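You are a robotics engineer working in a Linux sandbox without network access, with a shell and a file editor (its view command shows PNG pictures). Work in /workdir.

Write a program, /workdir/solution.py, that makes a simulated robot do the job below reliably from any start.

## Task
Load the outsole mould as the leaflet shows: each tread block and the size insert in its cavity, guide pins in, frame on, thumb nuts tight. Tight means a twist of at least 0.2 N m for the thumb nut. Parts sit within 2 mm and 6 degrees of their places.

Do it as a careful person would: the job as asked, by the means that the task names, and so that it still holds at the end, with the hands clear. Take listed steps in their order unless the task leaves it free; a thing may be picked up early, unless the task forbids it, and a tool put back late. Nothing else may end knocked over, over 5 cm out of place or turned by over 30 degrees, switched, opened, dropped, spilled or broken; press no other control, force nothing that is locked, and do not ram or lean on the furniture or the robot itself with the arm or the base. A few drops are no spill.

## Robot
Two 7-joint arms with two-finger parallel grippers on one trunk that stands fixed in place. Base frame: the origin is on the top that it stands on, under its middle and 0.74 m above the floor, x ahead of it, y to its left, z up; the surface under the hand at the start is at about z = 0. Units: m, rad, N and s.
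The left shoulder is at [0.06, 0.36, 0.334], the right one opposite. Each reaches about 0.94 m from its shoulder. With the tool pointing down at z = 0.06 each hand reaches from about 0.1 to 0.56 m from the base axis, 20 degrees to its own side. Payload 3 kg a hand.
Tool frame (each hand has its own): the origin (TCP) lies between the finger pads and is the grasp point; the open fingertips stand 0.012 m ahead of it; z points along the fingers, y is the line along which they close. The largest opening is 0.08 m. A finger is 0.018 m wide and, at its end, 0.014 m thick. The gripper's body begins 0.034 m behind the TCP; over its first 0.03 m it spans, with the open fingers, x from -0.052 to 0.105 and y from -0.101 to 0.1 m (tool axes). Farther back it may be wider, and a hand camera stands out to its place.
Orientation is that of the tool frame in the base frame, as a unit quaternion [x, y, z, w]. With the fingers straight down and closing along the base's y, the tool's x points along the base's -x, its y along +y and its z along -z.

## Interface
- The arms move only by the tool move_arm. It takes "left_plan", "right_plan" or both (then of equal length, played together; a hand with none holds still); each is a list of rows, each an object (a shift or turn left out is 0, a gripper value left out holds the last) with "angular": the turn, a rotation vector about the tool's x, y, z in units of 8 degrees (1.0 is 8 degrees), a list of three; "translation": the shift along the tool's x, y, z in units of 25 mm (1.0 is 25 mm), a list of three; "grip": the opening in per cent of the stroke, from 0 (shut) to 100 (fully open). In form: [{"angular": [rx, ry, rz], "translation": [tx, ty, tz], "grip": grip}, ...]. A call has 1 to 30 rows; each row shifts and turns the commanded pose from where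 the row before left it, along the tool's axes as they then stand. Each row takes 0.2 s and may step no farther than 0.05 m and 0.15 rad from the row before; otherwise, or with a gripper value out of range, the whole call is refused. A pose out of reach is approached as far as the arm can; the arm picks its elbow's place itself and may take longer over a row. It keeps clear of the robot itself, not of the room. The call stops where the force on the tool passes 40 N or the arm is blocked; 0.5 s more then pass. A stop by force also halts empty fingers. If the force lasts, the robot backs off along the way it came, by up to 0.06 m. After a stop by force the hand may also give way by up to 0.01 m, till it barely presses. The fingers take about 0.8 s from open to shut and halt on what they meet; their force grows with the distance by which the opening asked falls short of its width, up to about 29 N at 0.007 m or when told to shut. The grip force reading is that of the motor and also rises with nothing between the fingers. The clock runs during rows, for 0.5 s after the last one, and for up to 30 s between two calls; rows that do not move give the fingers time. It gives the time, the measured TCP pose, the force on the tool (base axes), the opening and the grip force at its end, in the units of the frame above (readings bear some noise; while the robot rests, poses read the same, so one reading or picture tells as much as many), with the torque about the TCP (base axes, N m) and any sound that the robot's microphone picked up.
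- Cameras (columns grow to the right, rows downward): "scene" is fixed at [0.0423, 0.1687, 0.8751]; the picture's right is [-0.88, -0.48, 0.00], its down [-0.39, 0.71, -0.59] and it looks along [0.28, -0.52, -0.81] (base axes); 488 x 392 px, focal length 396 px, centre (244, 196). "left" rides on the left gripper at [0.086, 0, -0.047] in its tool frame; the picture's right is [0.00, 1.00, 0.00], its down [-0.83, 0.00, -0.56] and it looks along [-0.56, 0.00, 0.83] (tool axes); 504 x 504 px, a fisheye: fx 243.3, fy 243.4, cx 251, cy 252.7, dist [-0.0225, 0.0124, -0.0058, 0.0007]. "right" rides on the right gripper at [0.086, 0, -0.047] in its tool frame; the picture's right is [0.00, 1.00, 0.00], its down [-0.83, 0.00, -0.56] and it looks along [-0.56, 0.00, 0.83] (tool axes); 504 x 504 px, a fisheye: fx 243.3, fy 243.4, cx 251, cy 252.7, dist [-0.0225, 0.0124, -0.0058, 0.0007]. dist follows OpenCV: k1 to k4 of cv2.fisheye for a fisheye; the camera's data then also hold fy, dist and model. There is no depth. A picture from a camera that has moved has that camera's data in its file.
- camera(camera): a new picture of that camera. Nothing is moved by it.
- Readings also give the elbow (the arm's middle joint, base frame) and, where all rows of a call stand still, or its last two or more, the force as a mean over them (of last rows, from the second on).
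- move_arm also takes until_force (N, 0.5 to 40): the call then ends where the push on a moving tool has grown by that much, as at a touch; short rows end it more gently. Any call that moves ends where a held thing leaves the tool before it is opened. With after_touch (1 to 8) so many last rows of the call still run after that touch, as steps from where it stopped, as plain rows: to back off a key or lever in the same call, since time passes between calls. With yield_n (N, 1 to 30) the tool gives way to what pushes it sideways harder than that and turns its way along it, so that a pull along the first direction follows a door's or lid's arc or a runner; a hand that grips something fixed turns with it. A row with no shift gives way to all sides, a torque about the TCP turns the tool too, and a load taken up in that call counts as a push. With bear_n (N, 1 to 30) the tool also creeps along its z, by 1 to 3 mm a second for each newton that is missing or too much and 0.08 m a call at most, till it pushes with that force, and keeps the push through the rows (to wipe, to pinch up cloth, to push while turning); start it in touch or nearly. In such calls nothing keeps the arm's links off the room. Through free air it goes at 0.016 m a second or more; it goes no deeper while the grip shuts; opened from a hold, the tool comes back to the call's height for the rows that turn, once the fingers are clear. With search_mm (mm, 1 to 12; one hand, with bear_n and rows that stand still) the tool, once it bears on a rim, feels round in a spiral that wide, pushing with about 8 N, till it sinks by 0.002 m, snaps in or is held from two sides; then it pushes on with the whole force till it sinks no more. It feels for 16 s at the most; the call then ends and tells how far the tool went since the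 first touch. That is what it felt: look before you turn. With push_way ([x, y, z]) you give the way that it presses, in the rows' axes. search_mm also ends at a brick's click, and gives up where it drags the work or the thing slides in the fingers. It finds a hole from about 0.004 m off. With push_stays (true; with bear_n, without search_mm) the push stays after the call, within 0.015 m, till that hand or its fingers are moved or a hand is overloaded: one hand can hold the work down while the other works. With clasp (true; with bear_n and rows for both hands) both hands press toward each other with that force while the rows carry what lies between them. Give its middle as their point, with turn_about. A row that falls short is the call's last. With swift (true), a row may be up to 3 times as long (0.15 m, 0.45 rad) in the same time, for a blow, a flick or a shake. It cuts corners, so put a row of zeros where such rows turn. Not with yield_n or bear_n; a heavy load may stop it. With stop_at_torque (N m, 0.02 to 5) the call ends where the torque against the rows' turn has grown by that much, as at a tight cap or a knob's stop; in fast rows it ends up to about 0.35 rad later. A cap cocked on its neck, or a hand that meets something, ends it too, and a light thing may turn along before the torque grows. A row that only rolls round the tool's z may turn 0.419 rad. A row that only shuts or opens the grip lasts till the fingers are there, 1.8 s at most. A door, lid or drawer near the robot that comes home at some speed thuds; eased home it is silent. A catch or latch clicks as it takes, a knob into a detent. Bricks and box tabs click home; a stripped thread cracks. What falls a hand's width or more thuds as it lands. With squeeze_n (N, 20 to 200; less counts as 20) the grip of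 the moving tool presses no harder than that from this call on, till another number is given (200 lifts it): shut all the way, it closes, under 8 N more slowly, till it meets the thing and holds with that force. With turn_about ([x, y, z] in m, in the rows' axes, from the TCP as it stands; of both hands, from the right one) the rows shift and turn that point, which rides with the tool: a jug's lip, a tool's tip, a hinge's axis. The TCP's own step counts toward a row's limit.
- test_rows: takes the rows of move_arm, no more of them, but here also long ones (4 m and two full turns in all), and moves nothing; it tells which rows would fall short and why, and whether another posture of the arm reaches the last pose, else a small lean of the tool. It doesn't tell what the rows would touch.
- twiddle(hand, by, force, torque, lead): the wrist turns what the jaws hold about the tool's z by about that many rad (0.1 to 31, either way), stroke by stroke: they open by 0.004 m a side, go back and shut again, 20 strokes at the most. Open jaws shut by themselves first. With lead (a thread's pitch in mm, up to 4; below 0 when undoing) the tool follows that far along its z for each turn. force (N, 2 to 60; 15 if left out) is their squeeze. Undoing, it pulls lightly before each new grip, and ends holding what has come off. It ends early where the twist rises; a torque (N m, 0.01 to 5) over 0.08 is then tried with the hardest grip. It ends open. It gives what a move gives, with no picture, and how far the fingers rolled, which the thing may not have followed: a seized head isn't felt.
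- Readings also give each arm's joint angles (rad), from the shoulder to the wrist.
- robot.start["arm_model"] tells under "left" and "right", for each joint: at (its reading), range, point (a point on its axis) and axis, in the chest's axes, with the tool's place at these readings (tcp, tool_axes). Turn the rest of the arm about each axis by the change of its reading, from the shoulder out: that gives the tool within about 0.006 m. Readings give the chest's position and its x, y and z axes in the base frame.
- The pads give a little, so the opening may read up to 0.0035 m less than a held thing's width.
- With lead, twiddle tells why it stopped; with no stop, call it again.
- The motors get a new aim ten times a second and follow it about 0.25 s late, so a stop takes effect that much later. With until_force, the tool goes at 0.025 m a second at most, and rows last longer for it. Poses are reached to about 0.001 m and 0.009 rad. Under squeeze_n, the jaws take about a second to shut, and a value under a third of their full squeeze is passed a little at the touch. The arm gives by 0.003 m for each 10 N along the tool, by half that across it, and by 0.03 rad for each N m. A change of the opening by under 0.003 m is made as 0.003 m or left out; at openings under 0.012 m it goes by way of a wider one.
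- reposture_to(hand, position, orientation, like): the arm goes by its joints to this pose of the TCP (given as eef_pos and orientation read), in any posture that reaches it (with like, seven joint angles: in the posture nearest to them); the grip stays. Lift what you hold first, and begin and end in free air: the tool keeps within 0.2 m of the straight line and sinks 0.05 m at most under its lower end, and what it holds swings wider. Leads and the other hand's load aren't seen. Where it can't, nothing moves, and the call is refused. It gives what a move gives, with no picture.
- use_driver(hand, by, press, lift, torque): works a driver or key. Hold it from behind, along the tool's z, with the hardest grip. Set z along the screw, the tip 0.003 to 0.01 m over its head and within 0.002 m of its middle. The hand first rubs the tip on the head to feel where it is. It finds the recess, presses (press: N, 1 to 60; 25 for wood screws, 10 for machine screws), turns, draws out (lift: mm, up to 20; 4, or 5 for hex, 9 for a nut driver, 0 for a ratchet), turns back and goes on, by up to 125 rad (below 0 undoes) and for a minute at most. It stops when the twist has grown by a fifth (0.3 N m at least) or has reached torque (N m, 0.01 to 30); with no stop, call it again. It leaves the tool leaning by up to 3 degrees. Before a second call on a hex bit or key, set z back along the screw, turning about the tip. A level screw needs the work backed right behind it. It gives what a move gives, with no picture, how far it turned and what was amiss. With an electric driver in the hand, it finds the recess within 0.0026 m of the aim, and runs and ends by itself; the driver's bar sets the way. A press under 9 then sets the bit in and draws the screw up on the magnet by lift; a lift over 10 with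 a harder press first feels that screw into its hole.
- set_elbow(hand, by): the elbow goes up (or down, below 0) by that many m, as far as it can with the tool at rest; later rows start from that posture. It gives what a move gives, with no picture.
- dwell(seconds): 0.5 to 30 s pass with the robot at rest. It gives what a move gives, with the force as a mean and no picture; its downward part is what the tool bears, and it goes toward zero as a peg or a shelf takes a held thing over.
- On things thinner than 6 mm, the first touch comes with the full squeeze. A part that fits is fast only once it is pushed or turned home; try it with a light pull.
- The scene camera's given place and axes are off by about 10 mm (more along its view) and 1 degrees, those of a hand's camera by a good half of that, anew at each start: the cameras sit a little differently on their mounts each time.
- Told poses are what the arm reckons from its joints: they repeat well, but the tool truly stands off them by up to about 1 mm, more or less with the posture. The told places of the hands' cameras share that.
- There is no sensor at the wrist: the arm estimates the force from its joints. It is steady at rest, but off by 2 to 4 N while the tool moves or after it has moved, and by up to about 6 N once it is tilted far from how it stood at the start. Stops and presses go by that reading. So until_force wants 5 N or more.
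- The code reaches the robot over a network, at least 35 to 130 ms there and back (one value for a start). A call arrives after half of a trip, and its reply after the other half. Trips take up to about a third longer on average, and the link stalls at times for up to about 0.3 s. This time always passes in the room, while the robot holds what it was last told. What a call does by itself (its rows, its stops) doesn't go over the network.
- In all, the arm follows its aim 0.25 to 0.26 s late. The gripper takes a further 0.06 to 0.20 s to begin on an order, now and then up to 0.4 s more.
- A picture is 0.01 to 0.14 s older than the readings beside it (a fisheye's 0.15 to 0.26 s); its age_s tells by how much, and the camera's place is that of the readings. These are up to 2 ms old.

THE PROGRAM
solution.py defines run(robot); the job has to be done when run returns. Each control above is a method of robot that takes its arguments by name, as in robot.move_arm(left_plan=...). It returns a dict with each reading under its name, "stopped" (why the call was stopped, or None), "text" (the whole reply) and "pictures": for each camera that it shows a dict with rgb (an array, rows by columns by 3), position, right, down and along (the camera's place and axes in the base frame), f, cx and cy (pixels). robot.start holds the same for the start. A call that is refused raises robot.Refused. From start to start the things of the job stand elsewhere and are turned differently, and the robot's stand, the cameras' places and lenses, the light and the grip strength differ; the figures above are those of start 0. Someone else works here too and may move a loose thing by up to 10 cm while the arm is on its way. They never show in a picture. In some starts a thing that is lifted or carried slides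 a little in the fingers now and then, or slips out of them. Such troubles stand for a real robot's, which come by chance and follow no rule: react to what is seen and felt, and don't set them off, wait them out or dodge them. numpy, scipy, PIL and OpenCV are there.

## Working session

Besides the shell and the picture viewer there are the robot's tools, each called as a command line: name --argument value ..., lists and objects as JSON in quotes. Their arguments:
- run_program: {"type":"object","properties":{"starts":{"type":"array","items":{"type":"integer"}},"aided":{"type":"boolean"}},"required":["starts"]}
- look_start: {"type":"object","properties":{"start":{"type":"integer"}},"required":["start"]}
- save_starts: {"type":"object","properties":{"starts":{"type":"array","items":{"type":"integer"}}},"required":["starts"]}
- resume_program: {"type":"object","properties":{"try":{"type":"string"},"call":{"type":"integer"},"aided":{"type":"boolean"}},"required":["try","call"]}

Start 0 reads:
clock: 0.0
left_eef_pos: [0.5912, -0.0956, 0.2808]
left_orientation: [-0.001, 1.0, -0.001, 0.001]
left_force: [0.0, 0.0, 0.0]
left_ft_torque: [0.0, 0.0, 0.0]
left_finger_gap: 0.0799
left_grasp_force: 0.1
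left_joint angles: [0.686, 0.515, 0.03, 1.475, -0.017, 1.15, 0.719]
left_elbow: [0.2341, 0.2142, 0.5678]
right_eef_pos: [0.4607, -0.4884, 0.3069]
right_orientation: [-0.001, 1.0, 0.0, -0.001]
right_force: [0.0, 0.0, 0.0]
right_ft_torque: [0.0, 0.0, 0.0]
right_finger_gap: 0.0799
right_grasp_force: 0.1
right_joint angles: [-0.325, -0.353, 0.014, 2.513, 0.005, 0.983, -0.316]
right_elbow: [0.0301, -0.3489, 0.659]
chest position: [-0.0001, -0.0001, 0.334]
chest axes: [[1.0, 0.0004, 0.0], [-0.0004, 1.0, 0.0], [0.0, 0.0, 1.0]]
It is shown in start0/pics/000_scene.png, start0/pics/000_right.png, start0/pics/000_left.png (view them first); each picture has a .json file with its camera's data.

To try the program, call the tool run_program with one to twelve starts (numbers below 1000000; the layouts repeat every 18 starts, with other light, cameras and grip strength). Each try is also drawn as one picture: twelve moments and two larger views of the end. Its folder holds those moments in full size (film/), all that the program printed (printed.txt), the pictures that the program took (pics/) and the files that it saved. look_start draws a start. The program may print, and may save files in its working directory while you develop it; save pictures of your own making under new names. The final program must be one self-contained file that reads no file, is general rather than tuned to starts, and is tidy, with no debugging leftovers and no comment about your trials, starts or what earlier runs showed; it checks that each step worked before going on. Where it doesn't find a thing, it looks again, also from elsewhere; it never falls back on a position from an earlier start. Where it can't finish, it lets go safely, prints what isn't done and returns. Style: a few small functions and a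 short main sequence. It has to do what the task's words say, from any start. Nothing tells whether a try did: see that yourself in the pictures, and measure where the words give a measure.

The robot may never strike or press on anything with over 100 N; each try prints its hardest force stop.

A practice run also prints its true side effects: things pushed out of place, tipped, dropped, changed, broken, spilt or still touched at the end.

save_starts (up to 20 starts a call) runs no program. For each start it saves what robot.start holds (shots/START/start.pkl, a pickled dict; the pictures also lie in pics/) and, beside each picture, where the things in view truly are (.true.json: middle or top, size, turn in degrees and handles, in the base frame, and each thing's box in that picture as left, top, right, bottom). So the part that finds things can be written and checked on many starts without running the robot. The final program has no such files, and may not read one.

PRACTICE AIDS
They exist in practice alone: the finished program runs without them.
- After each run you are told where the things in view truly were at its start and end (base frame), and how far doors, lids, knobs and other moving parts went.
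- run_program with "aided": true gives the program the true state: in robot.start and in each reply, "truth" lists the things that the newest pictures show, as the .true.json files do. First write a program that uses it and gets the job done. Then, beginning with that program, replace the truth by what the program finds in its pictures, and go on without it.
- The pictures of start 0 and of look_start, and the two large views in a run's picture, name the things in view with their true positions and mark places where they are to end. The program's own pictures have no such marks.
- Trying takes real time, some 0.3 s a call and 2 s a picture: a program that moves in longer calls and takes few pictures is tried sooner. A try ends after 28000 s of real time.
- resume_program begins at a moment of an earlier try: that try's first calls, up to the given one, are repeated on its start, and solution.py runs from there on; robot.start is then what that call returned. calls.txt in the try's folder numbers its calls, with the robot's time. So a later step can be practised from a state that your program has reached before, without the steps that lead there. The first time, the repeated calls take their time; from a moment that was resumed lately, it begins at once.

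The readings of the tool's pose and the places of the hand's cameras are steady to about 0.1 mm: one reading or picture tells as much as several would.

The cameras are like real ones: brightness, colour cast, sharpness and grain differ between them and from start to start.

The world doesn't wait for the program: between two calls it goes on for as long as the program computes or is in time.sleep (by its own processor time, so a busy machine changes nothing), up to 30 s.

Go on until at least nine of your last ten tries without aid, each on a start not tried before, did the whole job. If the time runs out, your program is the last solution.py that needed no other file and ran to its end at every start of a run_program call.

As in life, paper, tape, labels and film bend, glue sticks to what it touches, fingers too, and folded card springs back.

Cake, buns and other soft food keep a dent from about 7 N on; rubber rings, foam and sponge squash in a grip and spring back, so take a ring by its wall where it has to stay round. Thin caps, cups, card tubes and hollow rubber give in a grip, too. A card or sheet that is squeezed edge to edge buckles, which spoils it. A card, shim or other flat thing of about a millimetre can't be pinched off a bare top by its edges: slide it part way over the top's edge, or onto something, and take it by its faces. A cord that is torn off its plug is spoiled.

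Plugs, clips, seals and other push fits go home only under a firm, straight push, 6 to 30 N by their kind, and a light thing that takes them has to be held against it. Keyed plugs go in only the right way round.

```bash
cd /workdir; ls -laR . | head -50; cat start0/pics/*.json; nproc; free -g; python3 -c "import cv2, scipy, numpy; print(cv2.__version__, scipy.__version__, numpy.__version__)"; python3 --version; pip list 2>/dev/null
```

```text
.:
total 16
drwxr-xr-x  4 agent agent 4096 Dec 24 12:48 .
drwxr-xr-x 22 root  root  4096 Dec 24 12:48 ..
drwxr-xr-x  2 agent agent 4096 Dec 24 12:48 pics
drwxr-xr-x  3 agent agent 4096 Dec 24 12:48 start0

./pics:
total 8
drwxr-xr-x 2 agent agent 4096 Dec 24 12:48 .
drwxr-xr-x 4 agent agent 4096 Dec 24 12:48 ..

./start0:
total 12
drwxr-xr-x 3 agent agent 4096 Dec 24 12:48 .
drwxr-xr-x 4 agent agent 4096 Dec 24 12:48 ..
drwxr-xr-x 2 agent agent 4096 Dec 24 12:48 pics

./start0/pics:
total 984
drwxr-xr-x 2 agent agent   4096 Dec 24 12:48 .
drwxr-xr-x 3 agent agent   4096 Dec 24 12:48 ..
-rw-r--r-- 1 agent agent    272 Jan  1  1970 000_left.json
-rw-r--r-- 1 agent agent 316958 Jan  1  1970 000_left.png
-rw-r--r-- 1 agent agent    275 Jan  1  1970 000_right.json
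-rw-r--r-- 1 agent agent 341551 Jan  1  1970 000_right.png
-rw-r--r-- 1 agent agent    199 Jan  1  1970 000_scene.json
-rw-r--r-- 1 agent agent 322553 Jan  1  1970 000_scene.png
{"position": [0.505, -0.096, 0.3287], "right": [-0.0013, 1.0, -0.0028], "down": [0.8266, 0.0026, 0.5628], "along": [0.5628, -0.0014, -0.8266], "f": 243.3, "cx": 251.0, "cy": 252.7, "fy": 243.4, "dist": [-0.0225, 0.0124, -0.0058, 0.0007], "model": "fisheye", "age_s": 0.19}{"position": [0.3749, -0.4882, 0.3532], "right": [-0.0013, 1.0, -0.0013], "down": [0.8284, 0.0018, 0.5601], "along": [0.5601, -0.0004, -0.8284], "f": 243.3, "cx": 251.0, "cy": 252.7, "fy": 243.4, "dist": [-0.0225, 0.0124, -0.0058, 0.0007], "model": "fisheye", "age_s": 0.228}{"position": [0.0423, 0.1687, 0.8751], "right": [-0.8769, -0.4807, 0.0], "down": [-0.3877, 0.7072, -0.5912], "along": [0.2842, -0.5184, -0.8065], "f": 396.5, "cx": 244.0, "cy": 196.0, "age_s": 0.041}2
               total        used        free      shared  buff/cache   available
Mem:               3           0           3           0           0           3
Swap:              0           0           0
4.12.0 1.16.1 2.3.5
Python 3.13.15
```

View /workdir/start0/pics/000_scene.png

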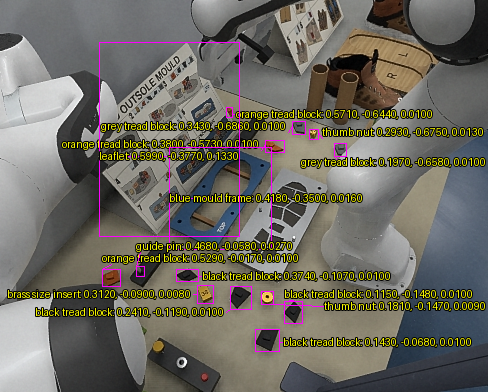

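View /workdir/start0/pics/000_right.png

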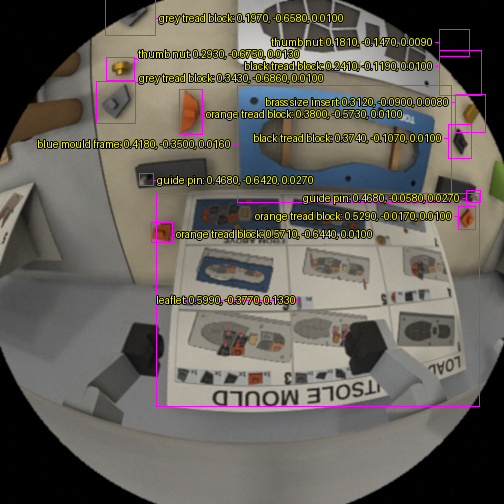

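View /workdir/start0/pics/000_left.png

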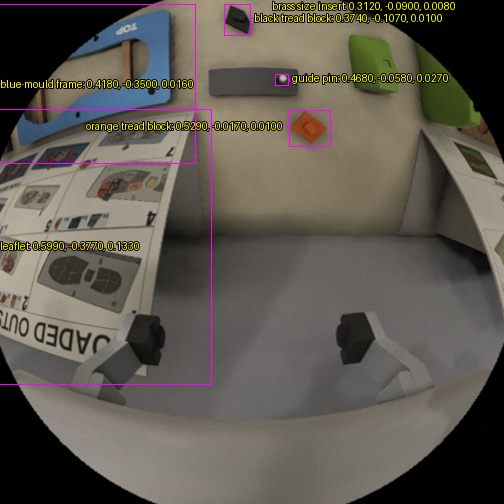

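save_starts --starts '[0,1,2,3,4,5,6,7,8,9,10,11,12,13,14,15,16,17]'

```text
shots/0: start.pkl, pics/000_scene.true.json, pics/000_right.true.json, pics/000_left.true.json
shots/1: start.pkl, pics/000_scene.true.json, pics/000_right.true.json, pics/000_left.true.json
shots/2: start.pkl, pics/000_scene.true.json, pics/000_right.true.json, pics/000_left.true.json
shots/3: start.pkl, pics/000_scene.true.json, pics/000_right.true.json, pics/000_left.true.json
shots/4: start.pkl, pics/000_scene.true.json, pics/000_right.true.json, pics/000_left.true.json
shots/5: start.pkl, pics/000_scene.true.json, pics/000_right.true.json, pics/000_left.true.json
shots/6: start.pkl, pics/000_scene.true.json, pics/000_right.true.json, pics/000_left.true.json
shots/7: start.pkl, pics/000_scene.true.json, pics/000_right.true.json, pics/000_left.true.json
shots/8: start.pkl, pics/000_scene.true.json, pics/000_right.true.json, pics/000_left.true.json
shots/9: start.pkl, pics/000_scene.true.json, pics/000_right.true.json, pics/000_left.true.json
shots/10: start.pkl, pics/000_scene.true.json, pics/000_right.true.json, pics/000_left.true.json
shots/11: start.pkl, pics/000_scene.true.json, pics/000_right.true.json, pics/000_left.true.json
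shots/12: start.pkl, pics/000_scene.true.json, pics/000_right.true.json, pics/000_left.true.json
shots/13: start.pkl, pics/000_scene.true.json, pics/000_right.true.json, pics/000_left.true.json
shots/14: start.pkl, pics/000_scene.true.json, pics/000_right.true.json, pics/000_left.true.json
shots/15: start.pkl, pics/000_scene.true.json, pics/000_right.true.json, pics/000_left.true.json
shots/16: start.pkl, pics/000_scene.true.json, pics/000_right.true.json, pics/000_left.true.json
shots/17: start.pkl, pics/000_scene.true.json, pics/000_right.true.json, pics/000_left.true.json
```

```bash
cd /workdir; ls -R shots/0; cat shots/0/pics/000_scene.true.json; echo; python3 -c "
import pickle
d=pickle.load(open('shots/0/start.pkl','rb'))
for k,v in d.items():
    if k=='pictures':
        for c,p in v.items(): print(c,{a:(b if a!='rgb' else b.shape) for a,b in p.items()})
    else: print(k,repr(v))
"
```

```text
shots/0:
pics
start.pkl

shots/0/pics:
000_left.json
000_left.png
000_left.true.json
000_right.json
000_right.png
000_right.true.json
000_scene.json
000_scene.png
000_scene.true.json
{"time_s": 0.0, "things": [{"name": "orange tread block", "centre": [0.38, -0.573, 0.01], "size": [0.028, 0.064, 0.02], "yaw": 76.0, "tilt": 0, "foot_top_z": [0.0, 0.02], "box": [265, 140, 284, 152]}, {"name": "grey tread block", "centre": [0.197, -0.658, 0.01], "size": [0.034, 0.047, 0.02], "yaw": 34.0, "tilt": 0, "foot_top_z": [0.0, 0.02], "box": [334, 143, 346, 156]}, {"name": "grey tread block", "centre": [0.343, -0.686, 0.01], "size": [0.037, 0.05, 0.02], "yaw": 33.0, "tilt": 0, "foot_top_z": [0.0, 0.02], "box": [292, 121, 305, 134]}, {"name": "black tread block", "centre": [0.241, -0.119, 0.01], "size": [0.041, 0.047, 0.02], "yaw": 176.0, "tilt": 0, "foot_top_z": [0.0, 0.02], "box": [230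, 286, 251, 309]}, {"name": "black tread block", "centre": [0.143, -0.068, 0.01], "size": [0.043, 0.048, 0.02], "yaw": -166.0, "tilt": 0, "foot_top_z": [0.0, 0.02], "box": [255, 329, 279, 351]}, {"name": "orange tread block", "centre": [0.529, -0.017, 0.01], "size": [0.041, 0.042, 0.02], "yaw": -140.0, "tilt": 0, "foot_top_z": [0.0, 0.02], "box": [102, 269, 120, 286]}, {"name": "black tread block", "centre": [0.115, -0.148, 0.01], "size": [0.041, 0.034, 0.02], "yaw": -99.0, "tilt": 0, "foot_top_z": [0.0, 0.02], "box": [284, 301, 302, 323]}, {"name": "black tread block", "centre": [0.374, -0.107, 0.01], "size": [0.041, 0.031, 0.02], "yaw": -118.0, "tilt": 0, "foot_top_z": [0.0, 0.02], "box": [176, 269, 198, 281]}, {"name": "orange tread block", "centre": [0.571, -0.644, 0.01], "size": [0.039, 0.035, 0.02], "yaw": 82.0, "tilt": 0, "foot_top_z": [0.0, 0.02], "box": [226, 107, 232, 117]}, {"name": "brass size insert", "centre": [0.312, -0.09, 0.008], "size": [0.022, 0.034, 0.016], "yaw": -124.0, "tilt": 0, "foot_top_z": [0.0, 0.016], "box": [197, 285, 213, 303]}, {"name": "blue mould frame", "centre": [0.418, -0.35, 0.016], "size": [0.31, 0.14, 0.008], "yaw": -90.0, "tilt": 0, "foot_top_z": [0.012, 0.02], "box": [169, 147, 271, 249]}, {"name": "guide pin", "centre": [0.468, -0.058, 0.027], "size": [0.01, 0.01, 0.045], "yaw": 90.0, "tilt": 0, "foot_top_z": [0.004, 0.049], "box": [136, 266, 144, 276]}, {"name": "guide pin", "centre": [0.468, -0.642, 0.027], "size": [0.01, 0.01, 0.045], "yaw": 90.0, "tilt": 0, "foot_top_z": [0.004, 0.049]}, {"name": "thumb nut", "centre": [0.181, -0.147, 0.009], "size": [0.027, 0.027, 0.018], "yaw": -23.0, "tilt": 0, "foot_top_z": [0.0, 0.018], "box": [261, 291, 273, 304]}, {"name": "thumb nut", "centre": [0.293, -0.675, 0.013], "size": [0.027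, 0.027, 0.018], "yaw": 90.0, "tilt": 90, "foot_top_z": [-0.005, 0.03], "box": [309, 129, 318, 139]}, {"name": "leaflet", "centre": [0.599, -0.377, 0.133], "size": [0.42, 0.193, 0.265], "yaw": -91.0, "tilt": 0, "foot_top_z": [0.0, 0.265], "box": [99, 42, 239, 236]}]}
stopped None
text 'clock: 0.0\nleft_eef_pos: [0.5912, -0.0956, 0.2808]\nleft_orientation: [-0.001, 1.0, -0.001, 0.001]\nleft_force: [0.0, 0.0, 0.0]\nleft_ft_torque: [0.0, 0.0, 0.0]\nleft_finger_gap: 0.0799\nleft_grasp_force: 0.1\nleft_joint angles: [0.686, 0.515, 0.03, 1.475, -0.017, 1.15, 0.719]\nleft_elbow: [0.2341, 0.2142, 0.5678]\nright_eef_pos: [0.4607, -0.4884, 0.3069]\nright_orientation: [-0.001, 1.0, 0.0, -0.001]\nright_force: [0.0, 0.0, 0.0]\nright_ft_torque: [0.0, 0.0, 0.0]\nright_finger_gap: 0.0799\nright_grasp_force: 0.1\nright_joint angles: [-0.325, -0.353, 0.014, 2.513, 0.005, 0.983, -0.316]\nright_elbow: [0.0301, -0.3489, 0.659]\nchest position: [-0.0001, -0.0001, 0.334]\nchest axes: [[1.0, 0.0004, 0.0], [-0.0004, 1.0, 0.0], [0.0, 0.0, 1.0]]'
clock 0.0
left_eef_pos [0.5912, -0.0956, 0.2808]
left_orientation [-0.001, 1.0, -0.001, 0.001]
left_force [0.0, 0.0, 0.0]
left_ft_torque [0.0, 0.0, 0.0]
left_finger_gap 0.0799
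left_grasp_force 0.1
left_joint angles [0.686, 0.515, 0.03, 1.475, -0.017, 1.15, 0.719]
left_elbow [0.2341, 0.2142, 0.5678]
right_eef_pos [0.4607, -0.4884, 0.3069]
right_orientation [-0.001, 1.0, 0.0, -0.001]
right_force [0.0, 0.0, 0.0]
right_ft_torque [0.0, 0.0, 0.0]
right_finger_gap 0.0799
right_grasp_force 0.1
right_joint angles [-0.325, -0.353, 0.014, 2.513, 0.005, 0.983, -0.316]
right_elbow [0.0301, -0.3489, 0.659]
chest position [-0.0001, -0.0001, 0.334]
chest axes [[1.0, 0.0004, 0.0], [-0.0004, 1.0, 0.0], [0.0, 0.0, 1.0]]
scene {'position': array([0.0423, 0.1687, 0.8751]), 'right': array([-0.8769, -0.4807,  0.    ]), 'down': array([-0.3877,  0.7072, -0.5912]), 'along': array([ 0.2842, -0.5184, -0.8065]), 'f': 396.5, 'cx': 244.0, 'cy': 196.0, 'age_s': 0.041, 'rgb': (392, 488, 3)}
right {'position': array([ 0.3749, -0.4882,  0.3532]), 'right': array([-0.0013,  1.    , -0.0013]), 'down': array([0.8284, 0.0018, 0.5601]), 'along': array([ 5.601e-01, -4.000e-04, -8.284e-01]), 'f': 243.3, 'cx': 251.0, 'cy': 252.7, 'fy': 243.4, 'dist': array([-0.0225,  0.0124, -0.0058,  0.0007]), 'model': 'fisheye', 'age_s': 0.228, 'rgb': (504, 504, 3)}
left {'position': array([ 0.505 , -0.096 ,  0.3287]), 'right': array([-0.0013,  1.    , -0.0028]), 'down': array([0.8266, 0.0026, 0.5628]), 'along': array([ 0.5628, -0.0014, -0.8266]), 'f': 243.3, 'cx': 251.0, 'cy': 252.7, 'fy': 243.4, 'dist': array([-0.0225,  0.0124, -0.0058,  0.0007]), 'model': 'fisheye', 'age_s': 0.19, 'rgb': (504, 504, 3)}
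arm_model {'left': {'at': [0.68539, 0.51487, 0.03037, 1.47498, -0.01658, 1.15017, 0.7196], 'range': [[-2.86234, 2.86234], [-1.72788, 1.72788], [-2.86234, 2.86234], [0.10472, 3.03687], [-2.86234, 2.86234], [-0.57596, 3.12414], [-3.64774, 2.07694]], 'point': [[0.06, 0.36, 0.0], [0.06, 0.36, 0.0], [0.1805, 0.2615, 0.2751], [0.2344, 0.2141, 0.2345], [0.5247, -0.0379, 0.1536], [0.5247, -0.0379, 0.1536], [0.5911, -0.0959, 0.0468]], 'axis': [[0.0, 0.0, -1.0], [0.633, 0.7741, 0.0], [-0.3812, 0.3117, -0.8704], [0.6532, 0.7571, -0.0149], [-0.6877, 0.6014, 0.4067], [0.6583, 0.7527, 0.0002], [-0.0014, 0.001, 1.0]], 'slides': [False, False, False, False, False, False, False], 'tcp': [0.5912, -0.096, -0.0532], 'tool_axes': [[-1.0, -0.0009, -0.0014], [-0.0009, 1.0, -0.001], [0.0014, -0.001, -1.0]]}, 'right': {'at': [-0.32515, -0.35325, 0.01396, 2.5138, 0.00541, 0.98279, -0.31608], 'range': [[-2.86234, 2.86234], [-1.72788, 1.72788], [-2.86234, 2.86234], [0.10472, 3.03687], [-2.86234, 2.86234], [-0.57596, 3.12414], [-3.64774, 2.07694]], 'point': [[0.06, -0.36, 0.0], [0.06, -0.36, 0.0], [-0.0436, -0.3251, 0.2965], [0.0301, -0.3487, 0.3251], [0.3773, -0.4614, 0.18], [0.3773, -0.4614, 0.18], [0.4608, -0.4887, 0.0729]], 'axis': [[0.0, 0.0, 1.0], [0.3194, 0.9476, 0.0], [-0.3278, 0.1105, 0.9383], [0.307, 0.9517, -0.0048], [0.7901, -0.2577, -0.5562], [0.3098, 0.9508, -0.0004], [-0.0019, 0.0003, -1.0]], 'slides': [False, False, False, False, False, False, False], 'tcp': [0.4606, -0.4886, -0.0271], 'tool_axes': [[-1.0, -0.0011, 0.0019], [-0.0011, 1.0, 0.0003], [-0.0019, 0.0003, -1.0]]}}
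```

```bash
cd /workdir; mkdir -p v; python3 -c "
import cv2, numpy as np
ims=[cv2.imread(f'shots/{i}/pics/000_scene.png') for i in range(18)]
print([i.shape for i in ims])
for k in range(3):
    a=np.vstack([np.hstack(ims[6*k:6*k+3]),np.hstack(ims[6*k+3:6*k+6])])
    cv2.imwrite(f'v/scenes{k}.png',a)
cv2.imwrite('v/s0.png',cv2.resize(ims[0],None,fx=3,fy=3,interpolation=cv2.INTER_CUBIC))
r=cv2.imread('shots/0/pics/000_right.png')
cv2.imwrite('v/r0.png',cv2.resize(r[::-1,::-1],None,fx=3,fy=3,interpolation=cv2.INTER_CUBIC))
"
```

```text
[(392, 488, 3), (392, 488, 3), (392, 488, 3), (392, 488, 3), (392, 488, 3), (392, 488, 3), (392, 488, 3), (392, 488, 3), (392, 488, 3), (392, 488, 3), (392, 488, 3), (392, 488, 3), (392, 488, 3), (392, 488, 3), (392, 488, 3), (392, 488, 3), (392, 488, 3), (392, 488, 3)]
```

View /workdir/v/s0.png

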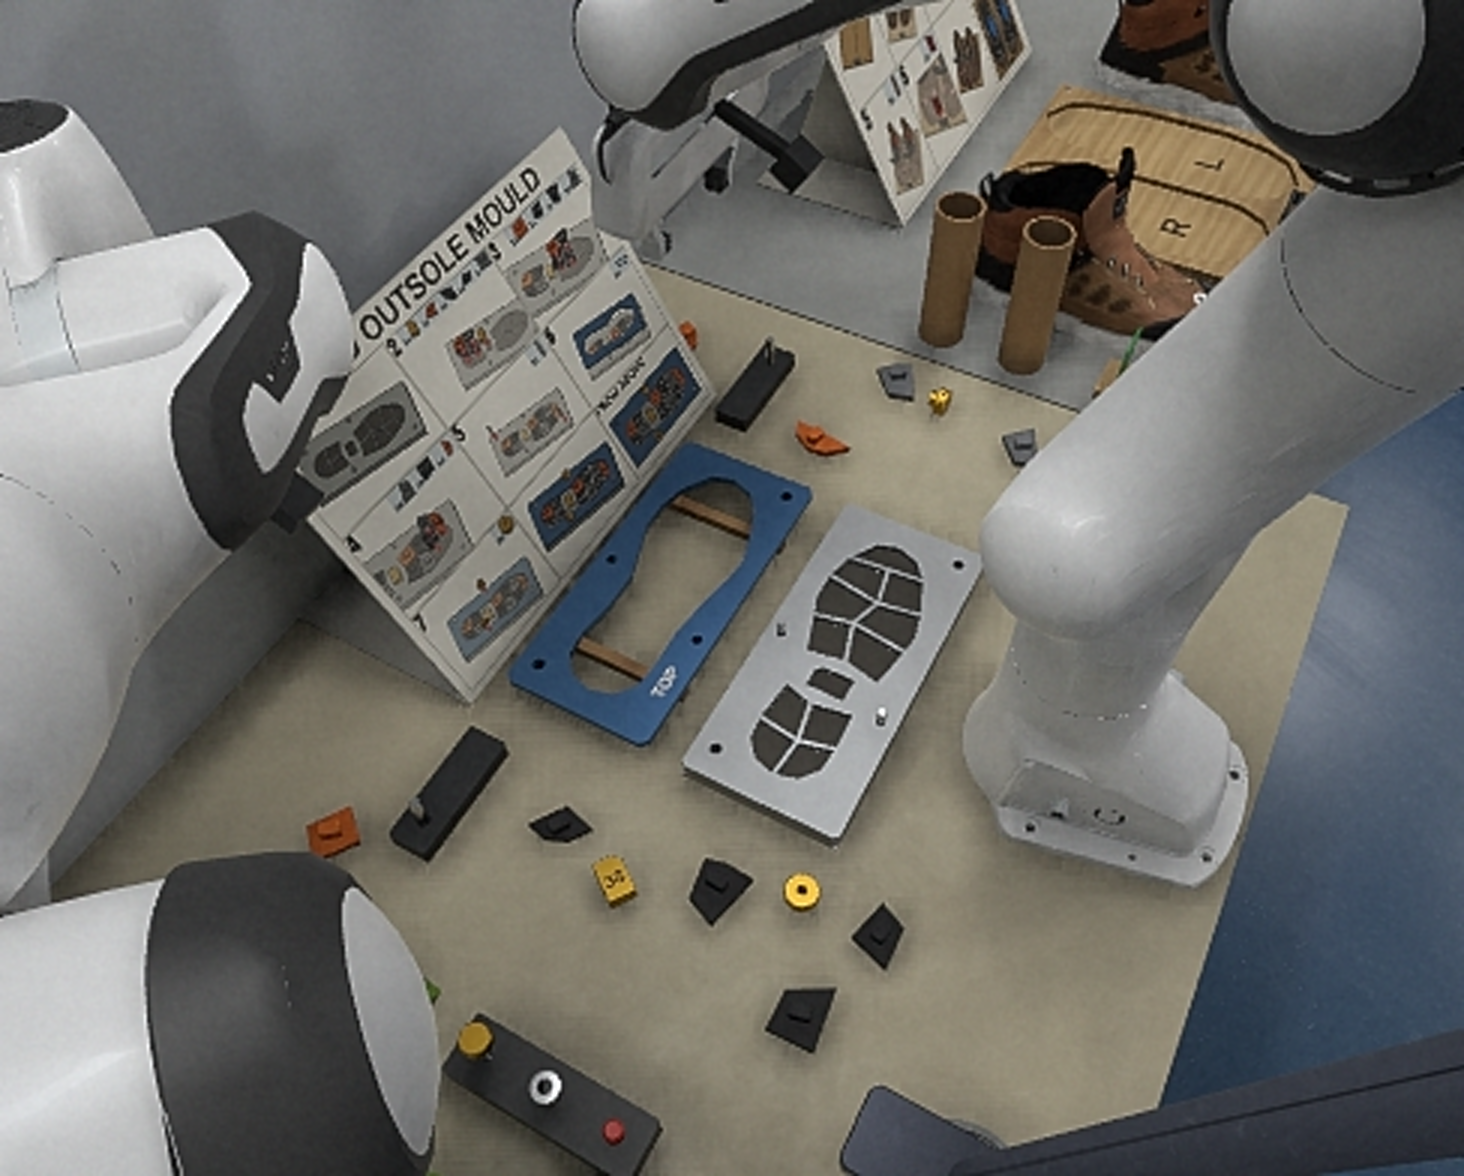

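View /workdir/v/r0.png

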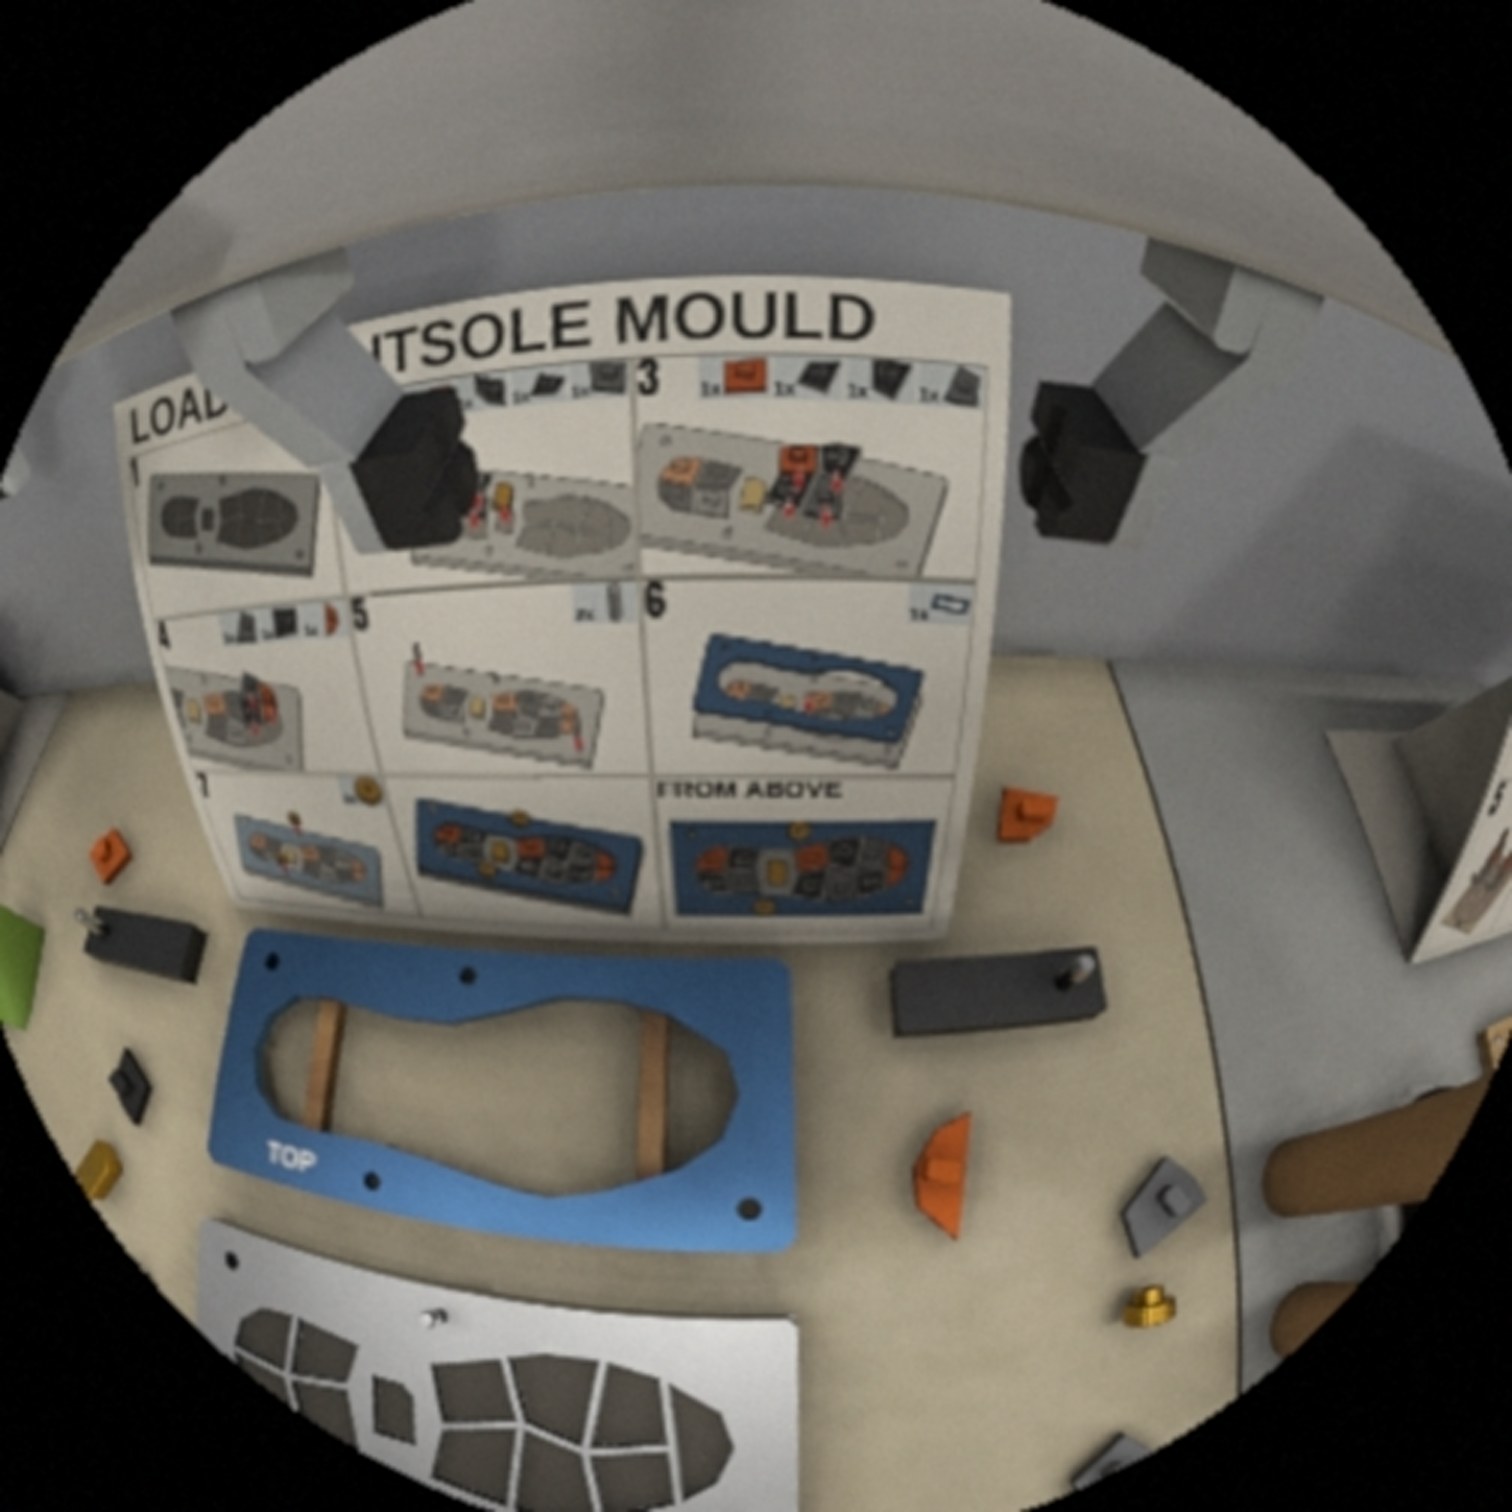

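View /workdir/v/scenes0.png

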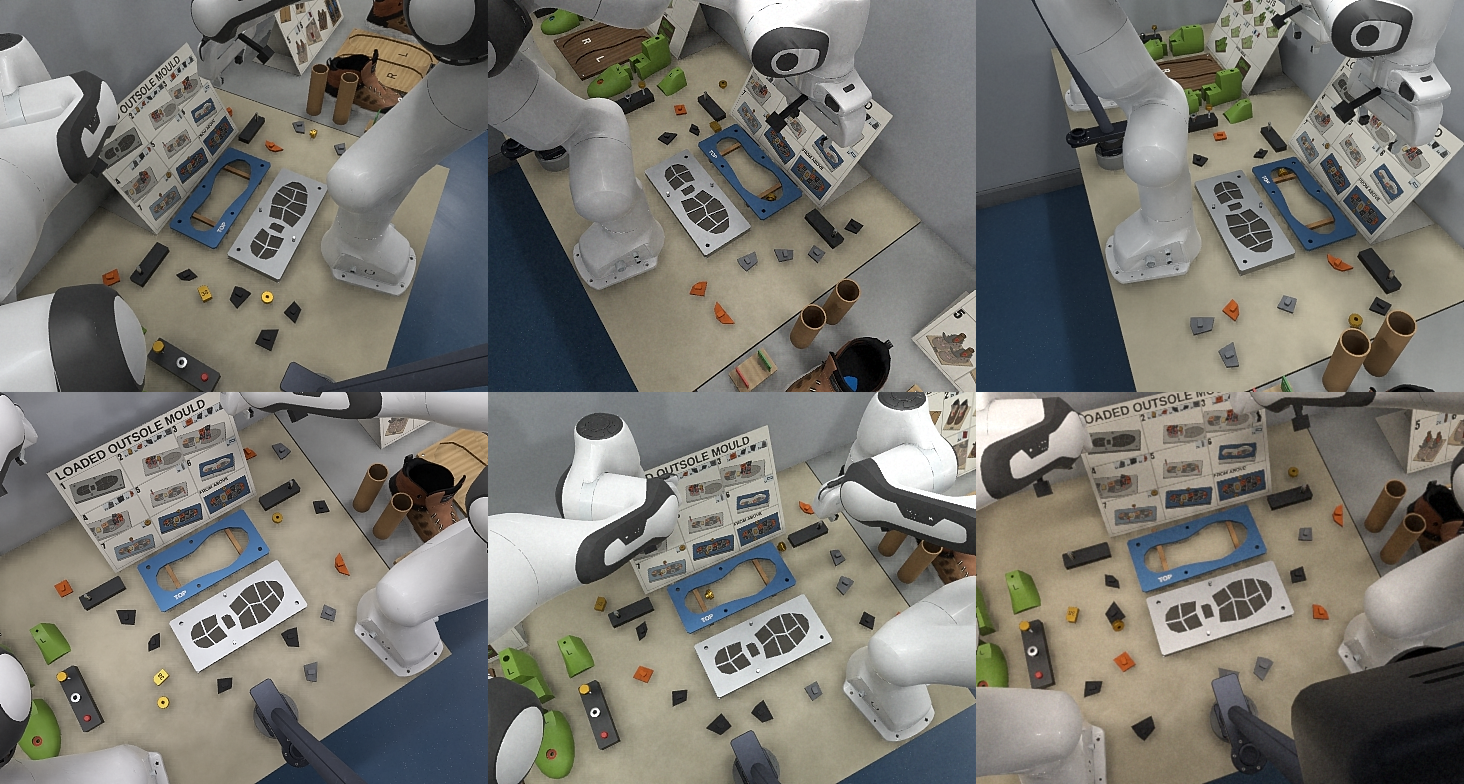

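View /workdir/v/scenes1.png

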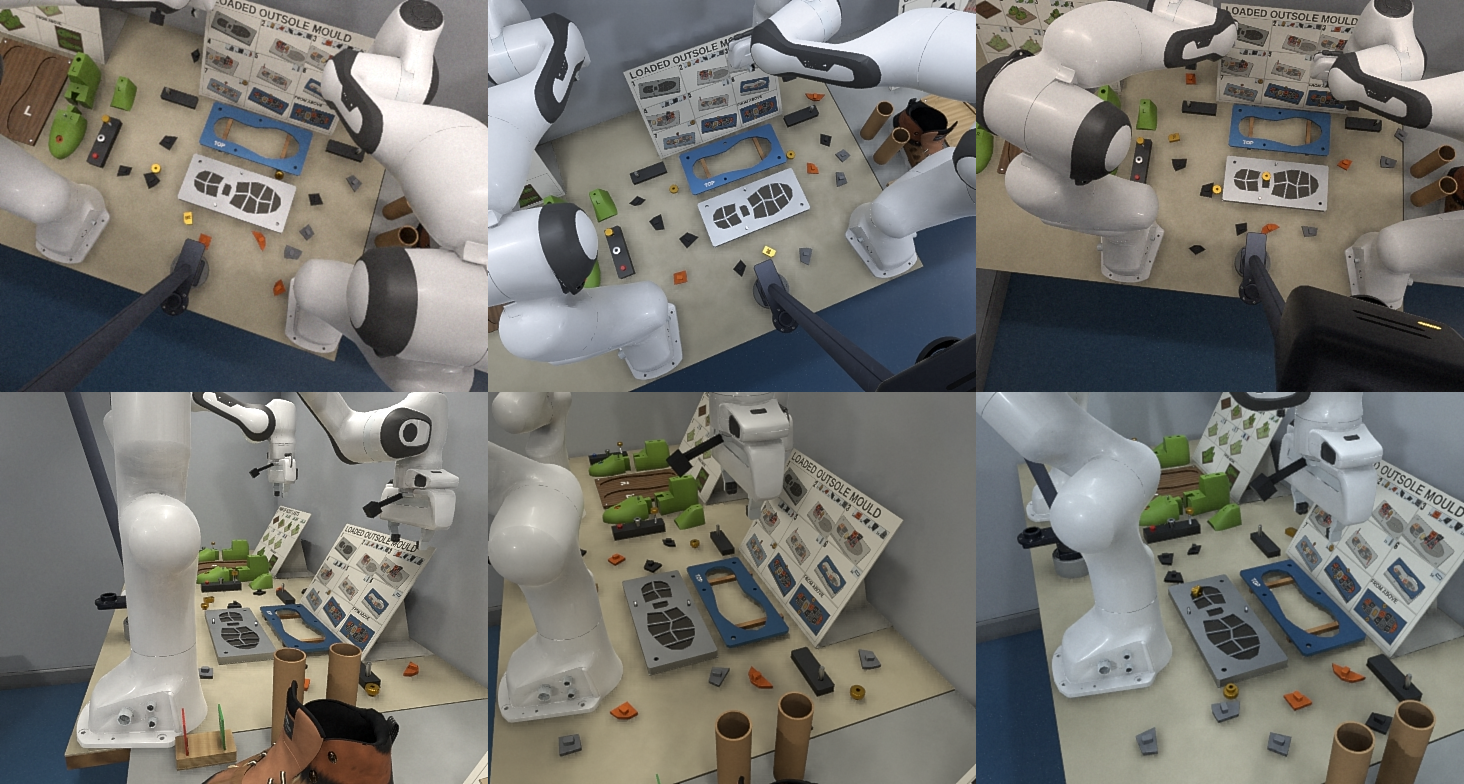

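View /workdir/v/scenes2.png

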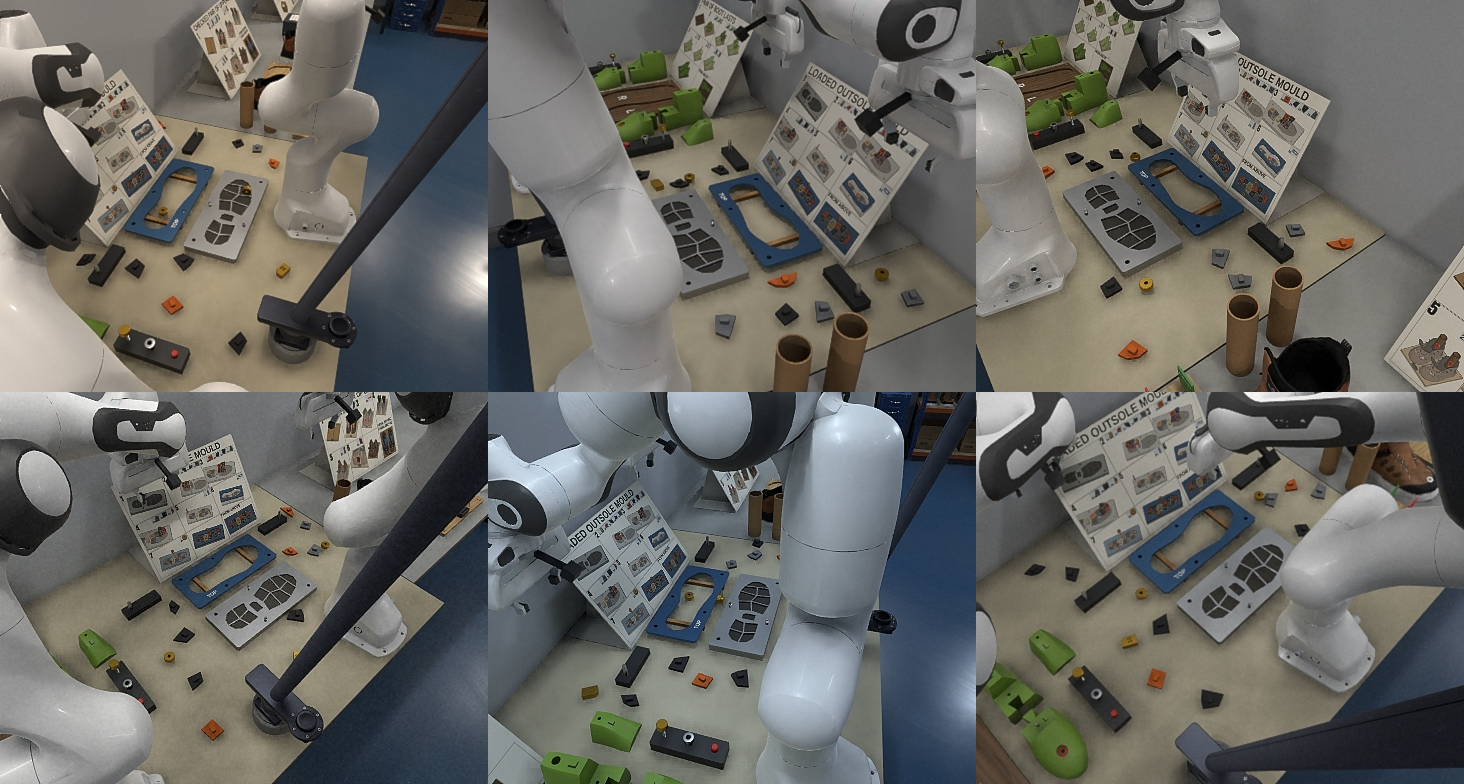

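```bash
cd /workdir; cat > truth.py <<'E'
import json,glob
def things(s):
    out={}
    for c in ['scene','left','right']:
        for t in json.load(open(f'shots/{s}/pics/000_{c}.true.json'))['things']:
            out[(t['name'],tuple(t['centre']))]=t
    return list(out.values())
E
python3 -c "
from truth import *
for s in range(18):
    T=things(s)
    print(s,len(T))
    for t in sorted(T,key=lambda t:(t['name'],t['size'])):
        if 'tread' in t['name'] and s>1: continue
        print('   ',t['name'][:14],t['centre'],t['size'] if s<2 or 'ins' in t['name'] else '',t['yaw'],t['tilt'] or '', {k:v for k,v in t.items() if k not in ('name','centre','size','yaw','tilt','box','foot_top_z')} or '')
"
```

```text
0 16
    black tread bl [0.374, -0.107, 0.01] [0.041, 0.031, 0.02] -118.0  
    black tread bl [0.115, -0.148, 0.01] [0.041, 0.034, 0.02] -99.0  
    black tread bl [0.241, -0.119, 0.01] [0.041, 0.047, 0.02] 176.0  
    black tread bl [0.143, -0.068, 0.01] [0.043, 0.048, 0.02] -166.0  
    blue mould fra [0.418, -0.35, 0.016] [0.31, 0.14, 0.008] -90.0  
    brass size ins [0.312, -0.09, 0.008] [0.022, 0.034, 0.016] -124.0  
    grey tread blo [0.197, -0.658, 0.01] [0.034, 0.047, 0.02] 34.0  
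    grey tread blo [0.343, -0.686, 0.01] [0.037, 0.05, 0.02] 33.0  
    guide pin [0.468, -0.058, 0.027] [0.01, 0.01, 0.045] 90.0  
    guide pin [0.468, -0.642, 0.027] [0.01, 0.01, 0.045] 90.0  
    leaflet [0.599, -0.377, 0.133] [0.42, 0.193, 0.265] -91.0  
    orange tread b [0.38, -0.573, 0.01] [0.028, 0.064, 0.02] 76.0  
    orange tread b [0.571, -0.644, 0.01] [0.039, 0.035, 0.02] 82.0  
    orange tread b [0.529, -0.017, 0.01] [0.041, 0.042, 0.02] -140.0  
    thumb nut [0.181, -0.147, 0.009] [0.027, 0.027, 0.018] -23.0  
    thumb nut [0.293, -0.675, 0.013] [0.027, 0.027, 0.018] 90.0 90 
1 16
    black tread bl [0.535, -0.649, 0.01] [0.037, 0.042, 0.02] -82.0  
    black tread bl [0.378, -0.137, 0.01] [0.041, 0.031, 0.02] 118.0  
    black tread bl [0.179, -0.049, 0.01] [0.041, 0.034, 0.02] -141.0  
    black tread bl [0.293, -0.115, 0.01] [0.043, 0.048, 0.02] -60.0  
    blue mould fra [0.418, -0.35, 0.016] [0.31, 0.14, 0.008] -90.0  
    brass size ins [0.434, -0.163, 0.008] [0.022, 0.034, 0.016] -3.0  
    grey tread blo [0.341, -0.609, 0.01] [0.034, 0.047, 0.02] -117.0  
    grey tread blo [0.259, -0.572, 0.01] [0.037, 0.05, 0.02] -93.0  
    grey tread blo [0.407, -0.651, 0.01] [0.039, 0.035, 0.02] -84.0  
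    guide pin [0.468, -0.058, 0.027] [0.01, 0.01, 0.045] 90.0  
    guide pin [0.468, -0.642, 0.027] [0.01, 0.01, 0.045] 90.0  
    orange tread b [0.129, -0.643, 0.01] [0.028, 0.064, 0.02] 180.0  
    orange tread b [0.119, -0.56, 0.01] [0.039, 0.035, 0.02] -37.0  
    orange tread b [0.384, -0.041, 0.01] [0.041, 0.042, 0.02] -125.0  
    thumb nut [0.555, -0.026, 0.009] [0.027, 0.027, 0.018] 145.0  
    thumb nut [0.411, -0.463, 0.013] [0.027, 0.027, 0.018] 127.0 90 
2 16
    blue mould fra [0.412, -0.353, 0.016]  -90.0  
    brass size ins [0.129, -0.226, 0.008] [0.022, 0.034, 0.016] 74.0  
    guide pin [0.468, -0.058, 0.027]  90.0  
    guide pin [0.468, -0.642, 0.027]  90.0  
    thumb nut [0.417, -0.243, 0.013]  -4.0 90 
    thumb nut [0.346, -0.696, 0.009]  17.0  
3 16
    blue mould fra [0.413, -0.048, 0.016]  -91.0  
    brass size ins [0.211, 0.184, 0.008] [0.022, 0.034, 0.016] 13.0  
    guide pin [0.468, 0.242, 0.027]  90.0  
    guide pin [0.468, -0.342, 0.027]  90.0  
    thumb nut [0.157, 0.205, 0.009]  169.0  
4 16
    blue mould fra [0.418, -0.15, 0.016]  -90.0  
    brass size ins [0.524, 0.172, 0.008] [0.022, 0.034, 0.016] -128.0  
    guide pin [0.468, 0.142, 0.027]  90.0  
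    guide pin [0.468, -0.442, 0.027]  90.0  
    thumb nut [0.422, -0.086, 0.013]  7.0 90 
5 16
    blue mould fra [0.405, -0.045, 0.016]  -89.0  
    brass size ins [0.333, 0.274, 0.008] [0.022, 0.034, 0.016] 63.0  
    guide pin [0.468, 0.242, 0.027]  90.0  
    guide pin [0.468, -0.342, 0.027]  90.0  
    thumb nut [0.276, 0.182, 0.012]  -63.0 66 
6 16
    blue mould fra [0.418, -0.05, 0.016]  -90.0  
    brass size ins [0.131, 0.056, 0.008] [0.022, 0.034, 0.016] 114.0  
    guide pin [0.468, 0.242, 0.027]  90.0  
    guide pin [0.468, -0.342, 0.027]  90.0  
    thumb nut [0.238, 0.194, 0.009]  173.0  
7 16
    blue mould fra [0.412, -0.049, 0.016]  -91.0  
    brass size ins [0.103, -0.04, 0.008] [0.022, 0.034, 0.016] 131.0  
    guide pin [0.468, 0.242, 0.027]  90.0  
    guide pin [0.468, -0.342, 0.027]  90.0  
    thumb nut [0.388, 0.154, 0.009]  173.0  
8 16
    blue mould fra [0.418, -0.05, 0.016]  -90.0  
    brass size ins [0.359, 0.277, 0.008] [0.022, 0.034, 0.016] 19.0  
    guide pin [0.468, 0.242, 0.027]  90.0  
    guide pin [0.468, -0.342, 0.027]  90.0  
    thumb nut [0.206, 0.125, 0.01]  146.0 9 
9 16
    blue mould fra [0.418, -0.05, 0.016]  -90.0  
    brass size ins [0.205, 0.234, 0.008] [0.022, 0.034, 0.016] -74.0  
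    guide pin [0.468, 0.242, 0.027]  90.0  
    guide pin [0.468, -0.342, 0.027]  90.0  
    leaflet [0.597, -0.05, 0.133]  -90.0  
    thumb nut [0.183, 0.168, 0.009]  -146.0  
    thumb nut [0.456, -0.382, 0.009]  72.0  
    thumb screw [0.317, 0.365, 0.037]  90.0  
10 16
    blue mould fra [0.407, -0.245, 0.016]  -90.0  
    brass size ins [0.101, -0.085, 0.008] [0.022, 0.034, 0.016] -97.0  
    guide pin [0.468, 0.042, 0.027]  90.0  
    guide pin [0.468, -0.542, 0.027]  90.0  
    thumb nut [0.395, 0.029, 0.009]  -163.0  
11 16
    blue mould fra [0.418, -0.35, 0.016]  -90.0  
    brass size ins [0.564, -0.06, 0.008] [0.022, 0.034, 0.016] 17.0  
    guide pin [0.468, -0.058, 0.027]  90.0  
    guide pin [0.468, -0.642, 0.027]  90.0  
    thumb nut [0.227, -0.245, 0.027]  42.0 89 
    thumb nut [0.191, -0.526, 0.009]  -157.0 180 
12 16
    blue mould fra [0.418, -0.3, 0.016]  -90.0  
    brass size ins [0.059, -0.158, 0.008] [0.022, 0.034, 0.016] -25.0  
    guide pin [0.468, -0.008, 0.027]  90.0  
    guide pin [0.468, -0.592, 0.027]  90.0  
    thumb nut [0.419, -0.241, 0.009]  -120.0  
13 16
    blue mould fra [0.418, -0.05, 0.016]  -90.0  
    brass size ins [0.24, 0.177, 0.008] [0.022, 0.034, 0.016] 7.0  
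    card tube [0.335, -0.483, 0.08]  90.0  
    guide pin [0.468, 0.242, 0.027]  90.0  
    guide pin [0.468, -0.342, 0.027]  90.0  
    leaflet [0.597, -0.05, 0.133]  -90.0  
    thumb nut [0.323, 0.168, 0.009]  -119.0  
    thumb nut [0.55, -0.312, 0.009]  97.0  
14 16
    blue mould fra [0.418, -0.35, 0.016]  -90.0  
    brass size ins [0.126, -0.139, 0.008] [0.022, 0.034, 0.016] 5.0  
    guide pin [0.468, -0.058, 0.027]  90.0  
    guide pin [0.468, -0.642, 0.027]  90.0  
    thumb nut [0.392, -0.158, 0.009]  -20.0 180 
    thumb nut [0.199, -0.552, 0.009]  57.0  
15 16
    blue mould fra [0.412, -0.202, 0.016]  -90.0  
    brass size ins [0.056, -0.141, 0.008] [0.022, 0.034, 0.016] 45.0  
    guide pin [0.468, 0.092, 0.027]  90.0  
    guide pin [0.468, -0.492, 0.027]  90.0  
    thumb nut [0.275, 0.098, 0.009]  141.0  
16 16
    blue mould fra [0.418, -0.05, 0.016]  -90.0  
    brass size ins [0.526, 0.304, 0.008] [0.022, 0.034, 0.016] 122.0  
    guide pin [0.468, 0.242, 0.027]  90.0  
    guide pin [0.468, -0.342, 0.027]  90.0  
    leaflet [0.597, -0.05, 0.133]  -90.0  
    left instep bl [0.421, 0.373, 0.024] [0.082, 0.068, 0.048] -177.0  
    thumb nut [0.339, -0.078, 0.013]  -90.0 90 
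    thumb nut [0.432, -0.068, 0.009]  152.0  
    thumb screw [0.317, 0.365, 0.037]  90.0  
17 16
    blue mould fra [0.418, -0.35, 0.016]  -90.0  
    brass size ins [0.321, -0.06, 0.008] [0.022, 0.034, 0.016] -27.0  
    guide pin [0.468, -0.058, 0.027]  90.0  
    guide pin [0.468, -0.642, 0.027]  90.0  
    thumb nut [0.392, -0.157, 0.009]  58.0  
```

look_start --start 3

```text
clock: 0.0
left_eef_pos: [0.6454, 0.2272, 0.3436]
left_orientation: [-0.001, 1.0, -0.001, -0.001]
left_force: [0.0, 0.0, 0.0]
left_ft_torque: [0.0, 0.0, 0.0]
left_finger_gap: 0.08
left_grasp_force: 0.0
left_joint angles: [0.141, 0.15, 0.086, 1.847, -0.012, 1.147, 0.234]
left_elbow: [0.1859, 0.335, 0.6341]
right_eef_pos: [0.5202, -0.2928, 0.3264]
right_orientation: [0.0, 1.0, 0.0, 0.0]
right_force: [0.0, 0.0, 0.0]
right_ft_torque: [0.0, 0.0, 0.0]
right_finger_gap: 0.08
right_grasp_force: 0.0
right_joint angles: [0.072, -0.239, 0.07, 2.351, 0.019, 1.03, 0.131]
right_elbow: [0.0649, -0.3539, 0.661]
chest position: [-0.0, -0.0, 0.3339]
chest axes: [[1.0, 0.0, 0.0], [0.0, 1.0, 0.0], [0.0, 0.0, 1.0]]
pictures: runs/002_start3/pics/000_scene.png, runs/002_start3/pics/000_right.png, runs/002_start3/pics/000_left.png
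```

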